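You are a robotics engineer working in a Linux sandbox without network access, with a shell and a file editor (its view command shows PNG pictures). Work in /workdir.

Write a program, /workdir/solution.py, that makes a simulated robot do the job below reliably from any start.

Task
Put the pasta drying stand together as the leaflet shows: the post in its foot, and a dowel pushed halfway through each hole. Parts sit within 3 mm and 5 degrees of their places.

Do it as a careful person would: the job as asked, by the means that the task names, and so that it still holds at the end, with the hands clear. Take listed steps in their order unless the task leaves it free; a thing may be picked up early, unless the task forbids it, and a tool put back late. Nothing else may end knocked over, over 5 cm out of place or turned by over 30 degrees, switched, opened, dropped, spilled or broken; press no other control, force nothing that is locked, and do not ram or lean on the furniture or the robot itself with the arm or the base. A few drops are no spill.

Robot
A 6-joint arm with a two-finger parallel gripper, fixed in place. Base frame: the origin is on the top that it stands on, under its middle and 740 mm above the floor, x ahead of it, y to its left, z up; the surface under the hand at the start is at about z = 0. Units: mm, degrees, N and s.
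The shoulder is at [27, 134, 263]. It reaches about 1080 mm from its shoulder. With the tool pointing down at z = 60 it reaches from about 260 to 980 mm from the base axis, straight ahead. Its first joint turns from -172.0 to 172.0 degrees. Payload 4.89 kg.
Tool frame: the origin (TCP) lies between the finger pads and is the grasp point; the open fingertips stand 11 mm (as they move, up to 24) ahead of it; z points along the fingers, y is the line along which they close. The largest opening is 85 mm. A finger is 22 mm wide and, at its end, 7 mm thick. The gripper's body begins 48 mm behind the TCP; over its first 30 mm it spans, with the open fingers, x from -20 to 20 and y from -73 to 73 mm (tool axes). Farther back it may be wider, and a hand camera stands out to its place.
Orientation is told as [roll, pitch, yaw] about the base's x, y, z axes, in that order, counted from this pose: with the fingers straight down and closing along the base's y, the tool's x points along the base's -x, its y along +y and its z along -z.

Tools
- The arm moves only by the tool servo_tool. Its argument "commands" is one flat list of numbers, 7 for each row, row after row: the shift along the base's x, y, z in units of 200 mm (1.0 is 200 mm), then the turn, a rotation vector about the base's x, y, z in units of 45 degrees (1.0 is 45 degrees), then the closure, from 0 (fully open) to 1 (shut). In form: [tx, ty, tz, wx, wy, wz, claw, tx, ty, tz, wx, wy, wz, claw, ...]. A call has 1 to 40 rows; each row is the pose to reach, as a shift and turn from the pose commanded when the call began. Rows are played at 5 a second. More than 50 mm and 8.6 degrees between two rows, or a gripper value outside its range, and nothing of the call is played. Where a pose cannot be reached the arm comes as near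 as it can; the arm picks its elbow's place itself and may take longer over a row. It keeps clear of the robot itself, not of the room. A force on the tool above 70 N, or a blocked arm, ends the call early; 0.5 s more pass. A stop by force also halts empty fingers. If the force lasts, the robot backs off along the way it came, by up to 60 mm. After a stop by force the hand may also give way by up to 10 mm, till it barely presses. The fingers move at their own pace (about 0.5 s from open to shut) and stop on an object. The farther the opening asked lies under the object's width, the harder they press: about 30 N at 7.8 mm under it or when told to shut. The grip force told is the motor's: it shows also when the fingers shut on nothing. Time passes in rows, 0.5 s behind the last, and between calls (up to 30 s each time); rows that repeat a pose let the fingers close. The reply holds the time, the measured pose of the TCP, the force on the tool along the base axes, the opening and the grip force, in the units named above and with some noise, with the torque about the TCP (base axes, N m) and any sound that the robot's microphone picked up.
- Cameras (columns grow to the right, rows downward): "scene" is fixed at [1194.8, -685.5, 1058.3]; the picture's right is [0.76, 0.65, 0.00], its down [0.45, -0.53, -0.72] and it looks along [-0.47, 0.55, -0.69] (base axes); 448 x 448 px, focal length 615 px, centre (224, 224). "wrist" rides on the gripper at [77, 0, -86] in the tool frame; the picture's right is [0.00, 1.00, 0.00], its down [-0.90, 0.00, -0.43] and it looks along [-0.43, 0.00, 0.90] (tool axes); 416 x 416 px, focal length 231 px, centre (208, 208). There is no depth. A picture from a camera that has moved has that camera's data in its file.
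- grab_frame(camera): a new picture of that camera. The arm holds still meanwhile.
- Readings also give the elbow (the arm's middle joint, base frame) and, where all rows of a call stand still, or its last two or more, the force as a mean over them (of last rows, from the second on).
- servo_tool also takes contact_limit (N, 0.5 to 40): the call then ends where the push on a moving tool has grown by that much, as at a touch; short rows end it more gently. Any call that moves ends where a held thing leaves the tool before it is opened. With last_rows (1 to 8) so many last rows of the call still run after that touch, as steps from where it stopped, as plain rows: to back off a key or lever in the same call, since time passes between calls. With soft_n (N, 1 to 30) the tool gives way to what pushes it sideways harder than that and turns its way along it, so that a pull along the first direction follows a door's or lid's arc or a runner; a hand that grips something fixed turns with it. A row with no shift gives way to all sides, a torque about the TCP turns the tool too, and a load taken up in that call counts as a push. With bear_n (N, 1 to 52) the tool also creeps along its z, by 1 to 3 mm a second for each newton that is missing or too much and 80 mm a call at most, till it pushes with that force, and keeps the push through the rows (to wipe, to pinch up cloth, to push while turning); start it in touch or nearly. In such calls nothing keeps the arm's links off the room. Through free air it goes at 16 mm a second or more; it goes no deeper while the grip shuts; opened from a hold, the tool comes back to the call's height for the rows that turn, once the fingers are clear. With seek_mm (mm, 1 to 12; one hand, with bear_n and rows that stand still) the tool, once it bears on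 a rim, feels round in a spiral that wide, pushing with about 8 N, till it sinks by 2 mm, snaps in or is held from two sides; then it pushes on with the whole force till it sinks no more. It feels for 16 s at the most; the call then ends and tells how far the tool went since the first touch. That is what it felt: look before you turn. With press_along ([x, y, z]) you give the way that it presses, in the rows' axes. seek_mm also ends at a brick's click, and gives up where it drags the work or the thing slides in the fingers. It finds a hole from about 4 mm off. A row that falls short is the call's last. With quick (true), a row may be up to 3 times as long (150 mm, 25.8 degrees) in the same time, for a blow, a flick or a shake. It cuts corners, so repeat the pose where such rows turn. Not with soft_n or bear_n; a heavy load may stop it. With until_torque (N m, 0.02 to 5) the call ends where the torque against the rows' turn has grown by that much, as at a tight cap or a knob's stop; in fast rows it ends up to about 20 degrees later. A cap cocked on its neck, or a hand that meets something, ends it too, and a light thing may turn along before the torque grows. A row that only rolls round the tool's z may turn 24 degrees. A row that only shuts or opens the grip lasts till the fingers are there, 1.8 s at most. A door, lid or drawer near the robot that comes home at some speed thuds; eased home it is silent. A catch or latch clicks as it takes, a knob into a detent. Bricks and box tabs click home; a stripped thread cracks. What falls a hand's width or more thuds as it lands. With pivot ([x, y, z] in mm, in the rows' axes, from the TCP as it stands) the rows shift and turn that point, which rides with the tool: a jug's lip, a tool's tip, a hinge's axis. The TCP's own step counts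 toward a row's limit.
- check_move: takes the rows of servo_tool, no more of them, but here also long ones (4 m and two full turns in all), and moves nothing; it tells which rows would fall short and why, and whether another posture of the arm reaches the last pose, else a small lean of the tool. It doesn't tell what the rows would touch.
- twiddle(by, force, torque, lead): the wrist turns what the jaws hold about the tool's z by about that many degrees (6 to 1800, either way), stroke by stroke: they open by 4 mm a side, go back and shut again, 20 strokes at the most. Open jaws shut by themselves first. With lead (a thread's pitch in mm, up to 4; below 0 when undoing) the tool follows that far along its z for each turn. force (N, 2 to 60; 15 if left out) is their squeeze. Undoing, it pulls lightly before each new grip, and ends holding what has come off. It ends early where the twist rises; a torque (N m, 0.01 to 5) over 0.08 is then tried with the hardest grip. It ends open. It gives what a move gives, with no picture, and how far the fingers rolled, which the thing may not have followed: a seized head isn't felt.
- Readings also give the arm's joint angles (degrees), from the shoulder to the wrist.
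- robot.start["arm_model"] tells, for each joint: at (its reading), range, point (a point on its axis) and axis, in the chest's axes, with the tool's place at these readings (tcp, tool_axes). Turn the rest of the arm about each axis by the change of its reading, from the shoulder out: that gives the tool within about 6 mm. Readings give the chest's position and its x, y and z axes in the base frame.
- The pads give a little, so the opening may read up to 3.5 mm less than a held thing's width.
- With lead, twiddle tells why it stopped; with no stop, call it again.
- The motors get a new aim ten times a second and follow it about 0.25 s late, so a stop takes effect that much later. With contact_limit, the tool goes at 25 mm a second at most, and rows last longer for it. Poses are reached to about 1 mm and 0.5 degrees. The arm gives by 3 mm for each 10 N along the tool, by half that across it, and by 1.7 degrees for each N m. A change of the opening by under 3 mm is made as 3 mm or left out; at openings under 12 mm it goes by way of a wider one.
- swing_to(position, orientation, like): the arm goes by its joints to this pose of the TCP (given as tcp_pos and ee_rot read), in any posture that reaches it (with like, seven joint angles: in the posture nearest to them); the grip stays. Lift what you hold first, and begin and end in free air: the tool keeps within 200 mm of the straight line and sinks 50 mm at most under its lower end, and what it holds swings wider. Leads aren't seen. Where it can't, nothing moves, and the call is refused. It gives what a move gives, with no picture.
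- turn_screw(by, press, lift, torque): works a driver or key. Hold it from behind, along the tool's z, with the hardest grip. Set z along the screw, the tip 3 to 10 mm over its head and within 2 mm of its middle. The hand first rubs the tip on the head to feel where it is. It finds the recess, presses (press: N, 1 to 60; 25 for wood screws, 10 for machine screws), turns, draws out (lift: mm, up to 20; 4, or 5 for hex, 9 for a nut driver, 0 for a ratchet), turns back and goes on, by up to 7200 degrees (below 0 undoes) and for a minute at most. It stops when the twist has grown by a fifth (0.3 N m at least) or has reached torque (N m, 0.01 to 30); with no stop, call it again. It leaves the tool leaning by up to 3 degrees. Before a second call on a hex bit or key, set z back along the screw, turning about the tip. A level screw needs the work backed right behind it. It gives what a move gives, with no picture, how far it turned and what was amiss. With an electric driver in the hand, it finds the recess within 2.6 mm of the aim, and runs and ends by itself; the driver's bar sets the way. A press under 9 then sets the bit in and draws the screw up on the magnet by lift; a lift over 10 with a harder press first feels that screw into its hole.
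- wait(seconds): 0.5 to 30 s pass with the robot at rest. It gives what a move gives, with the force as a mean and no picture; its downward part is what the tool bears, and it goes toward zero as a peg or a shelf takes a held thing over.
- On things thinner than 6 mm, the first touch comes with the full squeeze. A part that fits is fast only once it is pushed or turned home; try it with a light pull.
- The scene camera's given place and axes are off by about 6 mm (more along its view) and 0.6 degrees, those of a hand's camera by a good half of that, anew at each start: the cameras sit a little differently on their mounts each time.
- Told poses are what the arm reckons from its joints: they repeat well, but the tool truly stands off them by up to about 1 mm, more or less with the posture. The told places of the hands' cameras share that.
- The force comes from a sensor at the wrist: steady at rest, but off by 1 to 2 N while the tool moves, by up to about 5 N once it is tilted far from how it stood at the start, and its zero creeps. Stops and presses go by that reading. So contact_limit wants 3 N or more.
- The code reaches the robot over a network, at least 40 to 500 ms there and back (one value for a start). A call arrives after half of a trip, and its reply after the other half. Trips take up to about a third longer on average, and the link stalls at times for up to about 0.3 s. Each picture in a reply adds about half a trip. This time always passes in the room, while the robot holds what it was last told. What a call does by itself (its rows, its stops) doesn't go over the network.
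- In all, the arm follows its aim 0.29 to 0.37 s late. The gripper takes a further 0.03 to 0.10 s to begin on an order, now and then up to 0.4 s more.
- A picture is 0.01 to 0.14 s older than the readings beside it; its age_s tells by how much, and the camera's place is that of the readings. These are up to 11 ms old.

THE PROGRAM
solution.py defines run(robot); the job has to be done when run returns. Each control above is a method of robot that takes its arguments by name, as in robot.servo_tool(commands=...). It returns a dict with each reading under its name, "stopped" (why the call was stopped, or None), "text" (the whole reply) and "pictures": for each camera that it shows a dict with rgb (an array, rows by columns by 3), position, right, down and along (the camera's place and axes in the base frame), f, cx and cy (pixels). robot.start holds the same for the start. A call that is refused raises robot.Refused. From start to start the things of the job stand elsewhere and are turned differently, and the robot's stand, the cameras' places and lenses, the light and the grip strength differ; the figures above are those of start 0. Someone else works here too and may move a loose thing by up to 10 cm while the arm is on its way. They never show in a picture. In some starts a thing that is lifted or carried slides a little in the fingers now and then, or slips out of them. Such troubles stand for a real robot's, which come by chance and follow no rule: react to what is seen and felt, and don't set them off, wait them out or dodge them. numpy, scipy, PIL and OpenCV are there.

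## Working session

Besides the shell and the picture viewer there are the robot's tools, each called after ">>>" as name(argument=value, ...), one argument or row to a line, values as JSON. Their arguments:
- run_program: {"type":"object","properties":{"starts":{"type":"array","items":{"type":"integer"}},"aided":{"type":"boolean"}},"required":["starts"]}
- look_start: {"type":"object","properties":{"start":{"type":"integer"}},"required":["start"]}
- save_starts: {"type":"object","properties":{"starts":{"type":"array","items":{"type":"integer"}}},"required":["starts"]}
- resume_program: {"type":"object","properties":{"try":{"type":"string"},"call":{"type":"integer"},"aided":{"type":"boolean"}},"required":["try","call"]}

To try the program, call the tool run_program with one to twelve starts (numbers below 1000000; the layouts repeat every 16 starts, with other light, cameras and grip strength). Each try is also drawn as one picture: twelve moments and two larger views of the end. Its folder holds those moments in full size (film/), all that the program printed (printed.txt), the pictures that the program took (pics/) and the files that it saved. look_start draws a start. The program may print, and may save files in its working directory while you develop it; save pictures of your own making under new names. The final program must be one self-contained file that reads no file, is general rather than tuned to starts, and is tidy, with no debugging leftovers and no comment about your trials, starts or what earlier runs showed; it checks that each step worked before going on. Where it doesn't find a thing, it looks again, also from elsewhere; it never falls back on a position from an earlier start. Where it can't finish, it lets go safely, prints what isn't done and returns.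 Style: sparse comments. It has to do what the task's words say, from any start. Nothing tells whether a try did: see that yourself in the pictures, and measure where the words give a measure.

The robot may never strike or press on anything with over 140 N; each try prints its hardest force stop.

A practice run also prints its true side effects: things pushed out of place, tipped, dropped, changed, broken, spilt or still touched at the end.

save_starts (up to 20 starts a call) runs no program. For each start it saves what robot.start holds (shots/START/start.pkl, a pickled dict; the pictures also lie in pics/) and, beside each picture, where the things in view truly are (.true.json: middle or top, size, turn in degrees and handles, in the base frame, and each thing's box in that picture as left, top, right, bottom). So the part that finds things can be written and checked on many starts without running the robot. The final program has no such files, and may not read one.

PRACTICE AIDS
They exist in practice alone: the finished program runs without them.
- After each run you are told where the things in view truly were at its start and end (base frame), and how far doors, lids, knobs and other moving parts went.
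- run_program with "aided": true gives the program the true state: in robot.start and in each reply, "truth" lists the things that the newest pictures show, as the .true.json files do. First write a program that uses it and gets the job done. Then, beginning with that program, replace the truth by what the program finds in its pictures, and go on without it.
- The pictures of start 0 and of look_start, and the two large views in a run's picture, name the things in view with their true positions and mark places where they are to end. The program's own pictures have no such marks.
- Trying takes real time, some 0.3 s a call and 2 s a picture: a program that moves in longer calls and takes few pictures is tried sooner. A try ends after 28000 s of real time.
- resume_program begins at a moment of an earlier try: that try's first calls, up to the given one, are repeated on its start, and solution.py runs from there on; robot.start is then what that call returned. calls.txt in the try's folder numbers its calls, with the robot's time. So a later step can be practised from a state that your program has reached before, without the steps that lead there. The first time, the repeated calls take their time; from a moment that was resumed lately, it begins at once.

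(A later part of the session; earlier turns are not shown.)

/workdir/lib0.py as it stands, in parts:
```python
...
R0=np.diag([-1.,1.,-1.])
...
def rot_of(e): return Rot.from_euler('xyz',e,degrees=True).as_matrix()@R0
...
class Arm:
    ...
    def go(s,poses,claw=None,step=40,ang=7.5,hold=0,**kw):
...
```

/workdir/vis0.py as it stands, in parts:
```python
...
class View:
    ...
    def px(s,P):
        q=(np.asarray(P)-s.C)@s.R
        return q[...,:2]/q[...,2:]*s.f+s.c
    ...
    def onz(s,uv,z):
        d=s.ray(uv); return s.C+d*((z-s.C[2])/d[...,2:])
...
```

```bash
cd /workdir; D=$(ls -d runs/* | tail -1); echo $D; cat $D/out.txt; python3 - $D <<'EOF'
import pickle,sys,numpy as np
from lib0 import *
np.set_printoptions(precision=3,suppress=True,linewidth=200)
N=pickle.load(open(sys.argv[1]+'/noise.pkl','rb')); R=rot_of(N[0]['ee_rot'])
F=np.array([n['ft_force'] for n in N])@R; M=np.array([n['mean force'] for n in N])@R; T=np.array([n['ft_torque'] for n in N])@R
print(F.std(0),M.std(0),T.std(0),np.std([n['tcp_pos'] for n in N],0),np.std([n['ee_rot'] for n in N],0))
A=np.c_[F,np.ones(len(F))]; k=np.linalg.lstsq(A,T,rcond=None)[0]; print(k[:3],(T-A@k).std(0))
EOF
```

```text
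runs/009_start1
trial 2 0.3 0 0 [('round', [393.0, -391.0, 14.0], -126.0, 0), ('drill', [392.0, -391.0, 148.0], 54.0, 0), ('dowel', [496.0, -249.0, 128.0], 54.0, 9)]
   -14:-0.2,0.1,-0.4|-0.11,-0.00 -8:-0.3,0.1,0.3|0.03,-0.02 0:-0.7,0.0,0.7|0.12,-0.02 8:-0.4,0.4,0.0|0.08,-0.06 14:-0.7,0.2,-0.3|-0.03,-0.02 19:-0.5,0.3,0.2|0.05,-0.02 25:-0.9,0.1,0.2|0.03,-0.02 32:-0.7,-0.2,-0.1|-0.01,0.04 42:-0.7,0.5,-0.2|-0.04,-0.07 55:-0.7,0.2,0.0|0.00,-0.02
trial 1 0.3 0 0 [('round', [393.0, -391.0, 14.0], -126.0, 0), ('drill', [393.0, -391.0, 148.0], 54.0, 0), ('dowel', [496.0, -250.0, 123.0], 54.0, 9)]
   -14:-0.4,0.3,-0.3|-0.14,-0.07 -8:-0.4,-0.1,-0.1|-0.02,-0.02 0:-0.7,-0.3,-0.0|0.02,0.07 8:-0.9,0.3,-0.0|0.02,-0.07 14:-0.7,0.3,-0.2|0.03,-0.05 19:-0.9,0.5,-0.0|-0.00,-0.11 25:-0.7,0.2,0.4|0.11,-0.05 32:-0.9,0.6,0.1|0.03,-0.12 42:-0.6,-0.1,0.3|0.13,0.04 55:-0.7,0.0,0.2|0.07,-0.01
trial 3 0.3 0 0 [('round', [393.0, -391.0, 14.0], -126.0, 0), ('drill', [395.0, -388.0, 148.0], 54.0, 2), ('dowel', [496.0, -250.0, 123.0], 54.0, 9)]
   -14:0.2,-0.2,0.2|0.16,0.04 -8:0.2,-0.2,-0.2|0.08,0.05 0:-0.7,-0.5,-0.2|-0.00,0.07 8:-0.4,-0.1,-0.4|0.03,0.01 14:-0.5,0.1,-0.2|0.09,-0.04 19:-0.4,0.2,0.1|0.22,-0.05 25:-0.6,-0.1,-0.5|0.01,-0.01 32:-0.6,-0.4,-0.4|0.02,0.06 42:-0.8,-0.2,-0.1|-0.00,0.04 55:-0.4,-0.2,0.0|0.05,-0.00
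trial 0 0.5 0 0 [('round', [393.0, -391.0, 14.0], -126.0, 0), ('drill', [393.0, -391.0, 148.0], 54.0, 0), ('dowel', [496.0, -250.0, 123.0], 54.0, 9)]
   -14:-0.4,-0.3,-0.2|-0.07,0.07 -8:-0.3,-0.3,-0.3|-0.08,0.03 0:-0.9,-0.3,-0.1|-0.08,0.03 8:-0.8,-0.2,-0.2|-0.09,0.07 14:-0.8,-0.5,-0.3|-0.09,0.08 19:-1.5,-0.4,-0.0|-0.03,0.08 25:-2.9,-0.5,0.7|0.12,0.11
trial 2 1.5 0 0 [('round', [390.0, -395.0, 14.0], -126.0, 0), ('drill', [392.0, -392.0, 148.0], 54.0, 2), ('dowel', [496.0, -250.0, 123.0], 54.0, 9)]
   -14:-0.0,-0.1,-0.3|-0.01,0.02 -8:-0.2,-0.2,-0.3|0.05,0.02 0:-0.7,-0.1,-0.6|-0.02,0.01 8:-0.7,-0.2,-0.4|-0.00,0.04 14:-0.9,-0.0,-0.2|0.02,0.00 19:-1.0,-0.4,-0.4|-0.03,0.07 25:-0.6,-0.3,-0.0|0.06,0.02 32:-0.8,-0.1,-0.4|-0.03,-0.02 42:-1.2,-0.1,-0.7|-0.06,0.02 55:-1.0,-0.3,-0.7|-0.04,0.00
trial 2 -1 0 0 [('round', [390.0, -394.0, 14.0], -126.0, 0), ('drill', [391.0, -394.0, 148.0], 54.0, 0), ('dowel', [493.0, -254.0, 124.0], 54.0, 9)]
   -14:-1.0,0.2,0.3|-0.03,-0.01 -8:-1.9,-0.6,1.4|0.01,0.16
trial 2 0.3 0 2 [('round', [389.0, -396.0, 14.0], -126.0, 0), ('drill', [389.0, -396.0, 148.0], 54.0, 0), ('dowel', [494.0, -254.0, 122.0], 54.0, 9)]
   -14:-0.1,-0.1,-0.1|0.04,0.02 -8:-0.2,0.0,-0.0|0.07,0.01 0:-0.8,0.2,0.2|0.08,-0.02 8:-1.0,-0.1,0.1|0.03,0.01 14:-1.9,-0.0,0.2|0.11,-0.04
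trial 2 0.3 2 0 [('round', [389.0, -396.0, 14.0], -126.0, 0), ('drill', [389.0, -396.0, 148.0], 54.0, 0), ('dowel', [493.0, -256.0, 123.0], 54.0, 9)]
   -14:-0.4,-0.1,0.2|0.11,-0.00 -8:-0.3,-0.4,0.3|0.08,0.05 0:-0.8,-0.5,0.3|0.12,0.09 8:-0.8,0.0,-0.2|0.01,0.01 14:-0.7,-0.0,-0.1|0.06,0.00 19:-0.7,-0.8,0.1|0.13,0.10 25:-1.1,-0.1,-0.0|-0.00,-0.02 32:-0.7,-0.4,0.0|0.08,-0.00 42:-0.5,-0.2,-0.1|0.11,0.06 55:-0.8,0.0,0.1|0.07,0.02
trial 4 0.3 0 0 [('round', [389.0, -396.0, 14.0], -126.0, 0), ('drill', [389.0, -396.0, 148.0], 54.0, 0), ('dowel', [495.0, -257.0, 124.0], 54.0, 9)]
   -14:-0.4,0.0,0.3|0.08,-0.02 -8:-0.5,-0.3,0.2|0.04,0.06 0:-1.1,-0.2,-0.0|0.02,0.04 8:-1.2,-0.1,0.0|-0.02,-0.01 14:-1.6,-0.1,0.1|0.03,-0.02 19:-2.3,-0.2,0.4|0.08,0.00
[0.099 0.087 0.096] [0.022 0.018 0.012] [0.011 0.016 0.005] [0. 0. 0.] [0. 0. 0.]
[[ 0.019 -0.145  0.004]
 [ 0.102 -0.     0.004]
 [ 0.011 -0.019  0.012]] [0.007 0.007 0.005]
```

```bash
cd /workdir; cat > solution.py <<'EOF'
import sys; sys.path.insert(0,'/workdir')
from lib0 import *
np.set_printoptions(precision=2,suppress=True,linewidth=200)
def Rz(a): return Rot.from_euler('z',a,degrees=True).as_matrix()
def Ry(a): return Rot.from_euler('y',a,degrees=True).as_matrix()
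def az(a): return np.array([np.cos(np.radians(a)),np.sin(np.radians(a)),0])
def run(robot):
    a=Arm(robot); log=[]; f=open('out.txt','w'); c=np.array([393,-391,127.])
    R=Rz(-111)@Ry(-25)@R0
    a.p=c+az(-111)*(-192)-12*R[:,2]; a.R=R; a.claw=1
    a.go([(a.p-25*az(-111),R)]); Y=-126
    def pose(d,th,dz=0,dl=0,yaw=0):
        B=Rz(Y+yaw)@Ry(th); R=B@Ry(-25)@R0
        return c+[0,0,dz+0.7]+B@[d-172,dl,0]-12*R[:,2],R
    def truth():
        g=robot.grab_frame(camera='wrist'); log.append(('p',a.last,g['pictures']['wrist'],g['truth'])); return {t['name']:t for t in g['truth'] if t['name']!='dowel' or t['centre'][2]>30}
    def wr():
        r=robot.wait(seconds=0.6); B=Rz(Y); M=np.array(r['mean force']); 
        T=np.array(r['ft_torque'])+np.cross(a.R[:,2]*0.135,np.array(r['ft_force'])-M)
        return np.r_[B.T@M,B.T@T]
    for k,th,dz,dl,yaw in ((0,2,0.5,0,0),(0,0,.5,0,0),(0,4.5,.5,0,0),(0,2,.5,0,2.5),(0,2,.5,0,-2.5),(0,2,3,0,0),(5,2,.5,0,0),(5,0,.5,0,0),(5,4.5,.5,0,0),(5,2,.5,0,2.5),(5,2,.5,0,-2.5),(5,2,3,0,0)):
        t=truth(); c[:2]=t['round foot']['centre'][:2]; c[2]=127+24*k; Y=t['round foot']['yaw']-(30 if k else 0)
        print('trial',k,th,dz,dl,yaw,[(v['centre'],v['yaw'],v['tilt']) for k,v in t.items() if k in('drilled post',)],file=f)
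        a.go([pose(-45,th,dz,dl,yaw)]); a.go([pose(-28,th,dz,dl,yaw)]); w0=wr(); truth(); out=[]
        for d in (-21,-10,0,9,16,22,28,36,46):
            a.go([pose(d,th,dz,dl,yaw)],step=5); w=wr()-w0
            out.append('%d:%.1f,%.1f,%.1f|%d,%d'%(d,*w[:3],1000*w[4]+w[2]*(167-d)-w[0]*11,1000*w[5]-w[1]*(167-d)))
            if w[0]<-1.7: break
        print('  ',' '.join(out),file=f,flush=True)
        a.go([pose(d-3,th,dz,dl,yaw),pose(d-6,-1.5,.5,dl,0),pose(-20,-1.5,.5,dl,0),pose(-45,-1.5,.5,dl,0)],step=5)
    pickle.dump(log,open('log.pkl','wb'))
EOF
```

```text
(no output)
```

>>> resume_program(
  try="006_start1",
  call=47,
  aided=true,
)

```text
start 1: the program ran to its end; ended at 424 s after 261 calls; force stops 0; side effects: pasta dowel3 is still touched; picture: runs/010_start1/film.png
truly, at the start (base frame, mm): round foot middle [393.0, -391.0, 14.0], turned -126.0 degrees; drilled post middle [525.0, -237.0, 143.0], turned 35.0 degrees; dowel middle [712.0, -489.0, 21.0], turned 136.0 degrees; dowel middle [680.0, -524.0, 21.0], turned 136.0 degrees; dowel middle [649.0, -556.0, 21.0], turned 136.0 degrees; dowel middle [430.0, -54.0, 21.0], turned 114.0 degrees; dowel middle [387.0, -73.0, 21.0], turned 114.0 degrees; dowel middle [346.0, -91.0, 21.0], turned 114.0 degrees; dowel rest middle [387.0, -73.0, 11.0], turned 114.0 degrees
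truly, at the end (base frame, mm): round foot middle [388.0, -395.0, 14.0], turned -124.0 degrees; drilled post middle [388.0, -395.0, 148.0], turned 56.0 degrees; dowel middle [712.0, -489.0, 21.0], turned 136.0 degrees; dowel middle [680.0, -524.0, 21.0], turned 136.0 degrees; dowel middle [649.0, -556.0, 21.0], turned 136.0 degrees; dowel middle [545.0, -318.0, 245.0], turned 26.0 degrees; dowel middle [387.0, -73.0, 21.0], turned 114.0 degrees; dowel middle [346.0, -91.0, 21.0], turned 114.0 degrees; dowel rest middle [680.0, -523.0, 11.0], turned 136.0 degrees; dowel rest middle [387.0, -73.0, 11.0], turned 114.0 degrees; post block middle [251.0, -258.0, 13.0], turned 135.0 degrees
```

```bash
cd /workdir; D=$(ls -d runs/* | tail -1); echo $D; cat $D/out.txt
```

```text
runs/010_start1
trial 0 2 0.5 0 0 [([392.0, -391.0, 148.0], 54.0, 0)]
   -21:0.1,0.2,0.4|111,-47 -10:0.1,-0.1,0.1|32,-14 0:-0.6,-0.2,0.4|76,27 9:-0.5,0.2,0.0|56,-46 16:-0.7,-0.2,0.4|89,27 22:-0.8,-0.2,0.4|69,9 28:-0.6,-0.1,0.6|143,29 36:-0.7,-0.2,0.7|87,28 46:-0.8,-0.2,0.1|27,22
trial 0 0 0.5 0 0 [([393.0, -391.0, 148.0], 54.0, 0)]
   -21:-0.7,-0.4,-0.2|-114,105 -10:-1.1,-0.3,1.0|74,72 0:-1.3,-0.1,0.5|-51,20 9:-0.8,-0.3,-0.1|-43,40 16:-1.3,-0.7,0.4|15,119 22:-2.8,-0.6,1.0|190,98
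trial 0 4.5 0.5 0 0 [([392.0, -392.0, 148.0], 54.0, 0)]
   -21:0.1,-0.0,-0.0|-2,6 -10:-0.1,-0.1,-0.5|-43,0 0:-0.6,-0.2,-0.1|13,62 9:-0.8,-0.0,-0.3|-26,3 16:-2.0,0.1,-0.4|-6,-12
trial 0 2 0.5 0 2.5 [([391.0, -394.0, 148.0], 54.0, 0)]
   -21:0.2,-0.2,-0.2|-20,70 -10:-0.0,-0.1,-0.6|-52,28 0:-0.6,-0.2,-0.3|-69,53 9:-1.4,-0.3,-0.5|-122,33 16:-1.5,-0.0,-0.0|39,-14 22:-0.9,-0.4,-0.3|-17,72 28:-0.7,-0.2,-0.2|-4,27 36:-0.7,0.1,-0.5|-54,-30 46:-0.5,0.1,-0.3|-31,-14
trial 0 2 0.5 0 -2.5 [([392.0, -392.0, 148.0], 55.0, 2)]
   -21:0.5,-0.5,-0.1|17,103 -10:0.0,-0.3,-0.7|-119,41 0:-0.3,-0.5,-0.5|-49,99 9:-0.6,-0.5,-0.4|-64,81 16:-1.1,-0.7,-0.1|23,111 22:-0.6,-0.1,-0.0|47,68 28:-0.7,-0.2,-0.3|-15,56 36:-0.8,-0.3,-0.4|-87,50 46:-0.9,-0.4,-0.2|21,76
trial 0 2 3 0 0 [([389.0, -395.0, 148.0], 55.0, 0)]
   -21:0.0,0.1,0.3|83,-24 -10:-1.7,0.2,-0.6|106,-22
trial 5 2 0.5 0 0 [([388.0, -395.0, 148.0], 55.0, 0)]
   -21:0.1,-0.4,-0.2|-41,71 -10:0.4,-0.1,-0.7|-100,20 0:-0.1,-0.0,-0.5|-105,12 9:0.0,-0.1,-0.7|-57,25 16:0.1,-0.3,-0.3|-45,37 22:0.1,-0.2,-0.6|-98,19 28:-0.1,0.1,-0.3|-61,-27 36:-0.2,0.1,-0.1|-20,-33 46:-0.0,-0.7,-0.2|-27,119
trial 5 0 0.5 0 0 [([389.0, -395.0, 148.0], 54.0, 0)]
   -21:-0.4,-0.0,-0.1|-84,1 -10:-0.5,0.2,-0.3|-118,-29 0:-0.1,0.0,-0.1|-15,-27 9:-0.4,0.3,0.3|4,-64 16:-0.3,-0.1,-0.9|-148,42 22:-0.0,0.2,-0.1|3,-33 28:-0.2,0.1,-0.2|10,-34 36:-0.3,0.1,-0.1|-39,-20 46:-0.2,0.3,-0.1|-51,-65
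trial 5 4.5 0.5 0 0 [([389.0, -395.0, 148.0], 55.0, 0)]
   -21:0.1,0.0,0.3|81,28 -10:0.0,0.2,0.1|105,-11 0:0.1,0.4,0.3|132,-54 9:-0.1,-0.0,-0.1|-3,14 16:-0.4,0.0,0.1|67,-28 22:-0.5,-0.2,0.3|63,-27 28:-1.5,-0.5,0.3|37,-65 36:-0.5,-0.4,-0.1|55,-18 46:-0.5,-0.4,-0.6|120,2
trial 5 2 0.5 0 2.5 [([389.0, -395.0, 148.0], 55.0, 0)]
   -21:0.2,-0.1,0.1|29,39 -10:-0.2,0.3,0.0|-10,-45 0:-0.1,0.6,0.1|68,-92 9:0.3,-0.0,0.1|90,36 16:-0.0,0.4,0.4|57,-119 22:-0.8,-0.5,0.2|32,-19 28:-0.6,-0.5,0.5|125,-71 36:-0.6,-0.5,0.8|59,-28 46:-0.7,-0.4,0.3|81,-35
trial 5 2 0.5 0 -2.5 [([388.0, -395.0, 148.0], 55.0, 0)]
   -21:-0.1,0.1,0.3|52,-10 -10:-0.6,0.4,-0.2|-44,-98 0:-0.4,0.3,-0.2|-5,-48 9:-0.1,0.5,0.3|108,-125 16:-0.0,0.3,0.2|38,-79 22:-0.3,0.4,0.1|-12,-64 28:-0.3,0.3,-0.3|-52,-46 36:-0.3,-0.1,0.0|-1,4 46:-0.4,-0.2,-0.4|2,52
trial 5 2 3 0 0 [([388.0, -395.0, 148.0], 55.0, 0)]
   -21:-0.2,0.3,-0.3|-104,-66 -10:-0.2,0.4,-0.7|-153,-83 0:-0.6,0.1,-1.4|74,-65 9:-0.9,-0.1,-1.2|-89,-49 16:-0.9,-0.2,-1.2|-76,-51 22:-0.1,-0.1,-2.2|-133,-12 28:-0.6,-0.1,-1.3|-105,-39 36:-0.8,-0.1,-1.0|-46,-59 46:-0.5,-0.1,-1.8|-44,-59
```

>>> save_starts(
  starts=[16,17,18,19,20,21,22,23,24,25,26,27,28,29,30,31,32,33,34,35],
)

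```text
shots/16: start.pkl, pics/000_scene.true.json, pics/000_wrist.true.json
shots/17: start.pkl, pics/000_scene.true.json, pics/000_wrist.true.json
shots/18: start.pkl, pics/000_scene.true.json, pics/000_wrist.true.json
shots/19: start.pkl, pics/000_scene.true.json, pics/000_wrist.true.json
shots/20: start.pkl, pics/000_scene.true.json, pics/000_wrist.true.json
shots/21: start.pkl, pics/000_scene.true.json, pics/000_wrist.true.json
shots/22: start.pkl, pics/000_scene.true.json, pics/000_wrist.true.json
shots/23: start.pkl, pics/000_scene.true.json, pics/000_wrist.true.json
shots/24: start.pkl, pics/000_scene.true.json, pics/000_wrist.true.json
shots/25: start.pkl, pics/000_scene.true.json, pics/000_wrist.true.json
shots/26: start.pkl, pics/000_scene.true.json, pics/000_wrist.true.json
shots/27: start.pkl, pics/000_scene.true.json, pics/000_wrist.true.json
shots/28: start.pkl, pics/000_scene.true.json, pics/000_wrist.true.json
shots/29: start.pkl, pics/000_scene.true.json, pics/000_wrist.true.json
shots/30: start.pkl, pics/000_scene.true.json, pics/000_wrist.true.json
shots/31: start.pkl, pics/000_scene.true.json, pics/000_wrist.true.json
shots/32: start.pkl, pics/000_scene.true.json, pics/000_wrist.true.json
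shots/33: start.pkl, pics/000_scene.true.json, pics/000_wrist.true.json
shots/34: start.pkl, pics/000_scene.true.json, pics/000_wrist.true.json
shots/35: start.pkl, pics/000_scene.true.json, pics/000_wrist.true.json
```

```bash
cd /workdir; cat > truthlib.py <<'EOF'
import json,pickle,numpy as np
def things(i):
    out={}
    for c in('scene','wrist'):
        for t in json.load(open(f'/workdir/shots/{i}/pics/000_{c}.true.json'))['things']: out[(t['name'],tuple(t['centre']))]=t
    return list(out.values())
def start(i): return pickle.load(open(f'/workdir/shots/{i}/start.pkl','rb'))
EOF
python3 - <<'EOF'
from vis0 import *; from truthlib import *
np.set_printoptions(precision=2,suppress=True,linewidth=200)
for i in (0,1,2): print([(t['name'][:7],t['centre'][:2],t['yaw']) for t in things(i+16) if t['name'] in('round foot','drilled post')],[(t['name'][:7],t['centre'][:2],t['yaw']) for t in things(i) if t['name'] in('round foot','drilled post')],start(i+16)['pictures']['scene']['position'],start(i+16)['tcp_pos'])
ims=[]
for i in (0,5,9,10,22,13):
    s=start(i); v=View(s['pictures']['scene']); f=[t for t in things(i) if t['name']=='round foot'][0]['centre']
    X,Y=np.meshgrid(np.arange(-600,600,3.),np.arange(600,-600,-3.)); P=np.stack([X+f[0],Y+f[1],0*X],-1); uv=v.px(P).astype(np.float32)
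    im=cv2.remap(v.rgb,uv[...,0],uv[...,1],cv2.INTER_LINEAR); L=np.log(im+8)
    ring=(np.hypot(X,Y)>110)&(np.hypot(X,Y)<220); ref=np.median(L[ring],0); L=L-ref; print(i,np.exp(ref)-8)
    feat=np.stack([128+300*(L[...,0]-L[...,1]),128+80*L[...,1],128-200*(L[...,1]-L[...,2])],-1)
    ims.append(np.vstack([im[...,::-1],feat[...,::-1].clip(0,255)]).astype(np.uint8))
cv2.imwrite('view/a.png',cv2.resize(np.hstack(ims),None,fx=.7,fy=.7,interpolation=cv2.INTER_AREA))
EOF
```

```text
[('round f', [587.0, 197.0], 179.0), ('drilled', [648.0, -54.0], 46.0)] [('round f', [587.0, 197.0], 179.0), ('drilled', [648.0, -54.0], 46.0)] [1103.4 -569.4  667.1] [577.8, 114.3, 305.2]
[('round f', [393.0, -391.0], -126.0), ('drilled', [525.0, -237.0], 35.0)] [('round f', [393.0, -391.0], -126.0), ('drilled', [525.0, -237.0], 35.0)] [1122.8 -451.7  825.9] [453.4, 14.7, 282.9]
[('round f', [112.0, -574.0], 78.0), ('drilled', [-103.0, -414.0], 5.0)] [('round f', [112.0, -574.0], 78.0), ('drilled', [-103.0, -414.0], 5.0)] [  384.8 -1164.2   907.7] [261.2, -544.6, 258.7]
0 [206.18 163.06 100.33]
5 [181.98 136.25  81.05]
9 [252.09 187.1  106.18]
10 [184.31 141.83  84.91]
22 [212.58 162.05  94.33]
13 [173.45 130.09  85.02]
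```

View /workdir/view/a.png

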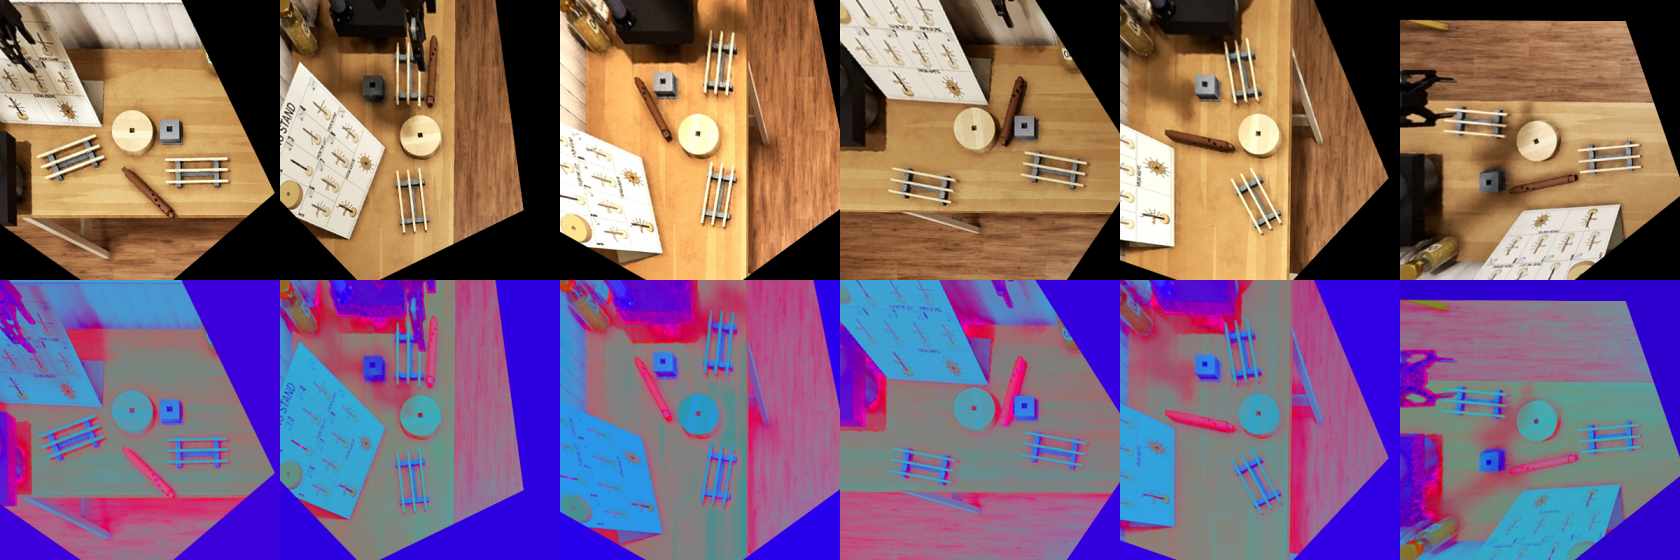

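```bash
cd /workdir; python3 - <<'EOF'
from vis0 import *; from truthlib import *
np.set_printoptions(precision=0,suppress=True,linewidth=200)
v=View(start(8)['pictures']['scene'])
print('plate',v.onz(np.array([(385,218),(497,140),(620,178),(520,262),(412,210)])/1.75,100))
v=View(start(4)['pictures']['scene'])
print('plate',v.onz(np.array([(394,253),(490,190),(601,214),(523,282),(420,240)])/1.75,100))
v=View(start(10)['pictures']['scene'])
print('plate',v.onz(np.array([(258,972-784),(318,1025-784),(445,985-784),(280,968-784)])/1.75,100))
t=[t for t in things(10) if t['name']=='leaflet'][0]; print(t)
a=np.radians(t['yaw']); B=np.array([[np.cos(a),np.sin(a),0],[-np.sin(a),np.cos(a),0],[0,0,1]])
print((v.onz(np.array([(419,1030-784),(543,1138-784),(620,1103-784)])/1.75,0)-t['centre'])@B.T,(v.onz(np.array([(483,897-784),(641,985-784)])/1.75,265)-t['centre'])@B.T)
v=View(start(15)['pictures']['scene']);t=[t for t in things(15) if t['name']=='leaflet'][0]
a=np.radians(t['yaw']); B=np.array([[np.cos(a),np.sin(a),0],[-np.sin(a),np.cos(a),0],[0,0,1]])
print((v.onz(np.array([(1042-784,1022-784),(1203-784,1130-784),(1291-784,1084-784)])/1.75,0)-t['centre'])@B.T,(v.onz(np.array([(1101-784,859-784)])/1.75,265)-t['centre'])@B.T)
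for l in range(16):
    T=[t for i in range(l,36,16) for t in things(i)]
    print(l,[(t['centre'][:2],t['yaw']) for t in T if t['name']=='leaflet'][:1],{(t['name'],*t['centre'][:2]) for t in T if t['name'] not in('leaflet','dowel','dowel rest','round foot','drilled post','post block')})
EOF
```

```text
plate [[-130. -206.  100.]
 [-130.  155.  100.]
 [ 128.  157.  100.]
 [ 126. -190.  100.]
 [-108. -157.  100.]]
plate [[ -64. -267.  100.]
 [ -59.   89.  100.]
 [ 178.   97.  100.]
 [ 179. -243.  100.]
 [ -53. -195.  100.]]
plate [[-124. -179.  100.]
 [ 144. -178.  100.]
 [ 158.  130.  100.]
 [-114. -130.  100.]]
{'name': 'leaflet', 'centre': [372.0, 115.0, 133.0], 'size': [420.0, 193.0, 265.0], 'yaw': -3.0, 'tilt': 0, 'foot_top_z': [0.0, 265.0]}
[[-226.  -53. -133.]
 [ 203.  -58. -133.]
 [ 202.  141. -133.]] [[-228.   97.  132.]
 [ 202.   97.  132.]]
[[-211.  -78. -133.]
 [ 211.  -81. -133.]
 [ 215.  111. -133.]] [[-199.   61.  132.]]
0 [([241.0, 337.0], -2.0)] set()
1 [] set()
2 [([-171.0, -810.0], 82.0)] set()
3 [([371.0, -712.0], 138.0)] {('orzo jar', -88.0, -329.0)}
4 [([-124.0, -830.0], 86.0)] set()
5 [] set()
6 [] set()
7 [] set()
8 [] set()
9 [([-164.0, -838.0], 103.0)] set()
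10 [([372.0, 115.0], -3.0)] {('durum flour bag', 1070.0, 185.0), ('orzo jar', 930.0, 195.0)}
11 [([-176.0, -867.0], 88.0)] set()
12 [([660.0, 353.0], -144.0)] {('orzo jar', 329.0, -88.0)}
13 [([705.0, -217.0], -176.0)] set()
14 [([418.0, 11.0], -6.0)] {('durum flour bag', 1070.0, 185.0), ('orzo jar', 930.0, 195.0)}
15 [([766.0, 508.0], -144.0)] {('orzo jar', 329.0, -88.0)}
```

```bash
cd /workdir; ls; cat lib0.py vis0.py truthlib.py mont.py showlog.py
```

```text
__pycache__
lib0.py
m1.npy
m1.py
m2.npy
m2.py
mont.py
pics
runs
shots
showlog.py
solution.py
start0
truthlib.py
view
vis0.py
import numpy as np, pickle
from scipy.spatial.transform import Rotation as Rot
R0=np.diag([-1.,1.,-1.])
CAM_P=np.array([77.,0,-86])
CAM_R=np.array([[0,1,0],[-0.9034,0,-0.4287],[-0.4287,0,0.9034]]).T
def unit(v):
    v=np.asarray(v,float); return v/np.linalg.norm(v)
def rot_of(e): return Rot.from_euler('xyz',e,degrees=True).as_matrix()@R0
def euler_of(R): return Rot.from_matrix(R@R0.T).as_euler('xyz',degrees=True)
class Arm:
    def __init__(s,robot):
        s.r=robot; s.last=robot.start
        s.p=np.array(robot.start['tcp_pos'],float); s.R=rot_of(robot.start['ee_rot']); s.claw=0.
    def rows(s,poses,claw,step=40,ang=7.5):
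        out=[];p,R=s.p,s.R
        for q,Q in poses:
            q=np.array(q,float)
            w=Rot.from_matrix(Q@R.T).as_rotvec()
            n=max(1,int(np.ceil(max(np.linalg.norm(q-p)/step,np.degrees(np.linalg.norm(w))/ang))))
            for i in range(1,n+1):
                out.append((p+(q-p)*i/n,Rot.from_rotvec(w*i/n).as_matrix()@R))
            p,R=q,Q
        return out
    def go(s,poses,claw=None,step=40,ang=7.5,hold=0,**kw):
        if claw is not None: s.claw=claw
        rows=s.rows(poses,s.claw,step,ang); rows+= [rows[-1]]*hold
        for k in range(0,len(rows),40):
            c=[]
            for q,Q in rows[k:k+40]:
                c+=list((q-s.p)/200)+list(np.degrees(Rot.from_matrix(Q@s.R.T).as_rotvec())/45)+[s.claw]
            s.last=s.r.servo_tool(commands=[float(x) for x in c],**kw)
            s.p,s.R=rows[k:k+40][-1]
            if s.last['stopped']:
                print('STOP',s.last['text']); 
                s.p=np.array(s.last['tcp_pos'],float); s.R=rot_of(s.last['ee_rot']); break
        return s.last
    def cam_pose(s,pos,target,right):
        a=unit(np.array(target,float)-pos); r=np.array(right,float); r=unit(r-a*(r@a)); d=np.cross(a,r)
        R=np.array([r,d,a]).T@CAM_R.T
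        R=Rot.from_matrix(R).as_matrix()
        return np.array(pos,float)-R@CAM_P,R
import numpy as np, cv2
from scipy.spatial.transform import Rotation as Rot
from scipy.optimize import least_squares
from scipy.ndimage import map_coordinates
from lib0 import *
def rv(w): return cv2.Rodrigues(np.asarray(w,float))[0]
class View:
    def __init__(s,pic):
        s.rgb=pic['rgb'].astype(np.float32); s.C0=np.array(pic['position'],float)
        u,_,vt=np.linalg.svd(np.column_stack([pic['right'],pic['down'],pic['along']])); s.R0=u@vt
        s.f=pic['f']; s.c=np.array([pic['cx'],pic['cy']])-0.5; s.mount(np.zeros(6))
    def mount(s,m):
        s.C=s.C0+s.R0@m[:3]; s.R=s.R0@rv(np.radians(m[3:6])); return s
    def px(s,P):
        q=(np.asarray(P)-s.C)@s.R
        return q[...,:2]/q[...,2:]*s.f+s.c
    def ray(s,uv):
        uv=np.asarray(uv,float); d=np.concatenate([(uv-s.c)/s.f,np.ones(uv.shape[:-1]+(1,))],-1)@s.R.T
        return d/np.linalg.norm(d,axis=-1,keepdims=True)
    def onz(s,uv,z):
        d=s.ray(uv); return s.C+d*((z-s.C[2])/d[...,2:])
def edge(img,uv,n,reach):
    """img falls along n. returns offset,strength"""
    t=np.arange(-reach-1,reach+1.01,0.5); tg=np.stack([-n[:,1],n[:,0]],1)
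    pr=0
    for k in(-1,0,1):
        q=uv[:,None]+n[:,None]*t[None,:,None]+k*tg[:,None]
        pr=pr+map_coordinates(img,[q[...,1],q[...,0]],order=1,mode='nearest')/3
    g=(pr[:,:-4]-pr[:,4:])/2; t=t[2:-2]
    i=np.clip(np.argmax(g,1),1,len(t)-2); r=np.arange(len(g))
    a,b,c=g[r,i-1],g[r,i],g[r,i+1]
    return t[i]+0.25*np.clip((a-c)/np.minimum(a-2*b+c,-1e-6),-1,1),b
import json,pickle,numpy as np
def things(i):
    out={}
    for c in('scene','wrist'):
        for t in json.load(open(f'/workdir/shots/{i}/pics/000_{c}.true.json'))['things']: out[(t['name'],tuple(t['centre']))]=t
    return list(out.values())
def start(i): return pickle.load(open(f'/workdir/shots/{i}/start.pkl','rb'))
import sys,cv2,numpy as np
# mont.py out scale cols files...
out,sc,cols=sys.argv[1],float(sys.argv[2]),int(sys.argv[3])
ims=[]
for f in sys.argv[4:]:
    im=cv2.imread(f); im=cv2.resize(im,None,fx=sc,fy=sc,interpolation=cv2.INTER_CUBIC if sc>1 else cv2.INTER_AREA)
    cv2.putText(im,f.split('/')[-1][:-4],(4,14),0,0.45,(255,0,0),1); ims.append(im)
h=max(i.shape[0] for i in ims); w=max(i.shape[1] for i in ims)
ims=[cv2.copyMakeBorder(i,0,h-i.shape[0],0,w-i.shape[1],0) for i in ims]
while len(ims)%cols: ims.append(np.zeros_like(ims[0]))
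cv2.imwrite(out,np.vstack([np.hstack(ims[k:k+cols]) for k in range(0,len(ims),cols)]))
import sys,pickle,cv2,numpy as np
L=pickle.load(open(sys.argv[1]+'/log.pkl','rb')); sel=[int(x) for x in sys.argv[2:]]; ims=[]
for i in sel:
    im=L[i][2]['rgb'][:,:,::-1].copy(); im=(255*(im/255.)**0.8).astype(np.uint8)
    cv2.putText(im,str(i)+L[i][0],(4,14),0,0.5,(255,0,0),1); ims.append(im)
while len(ims)%4: ims.append(ims[0]*0)
cv2.imwrite('view/a.png',np.vstack([np.hstack(ims[k:k+4]) for k in range(0,len(ims),4)]))
```

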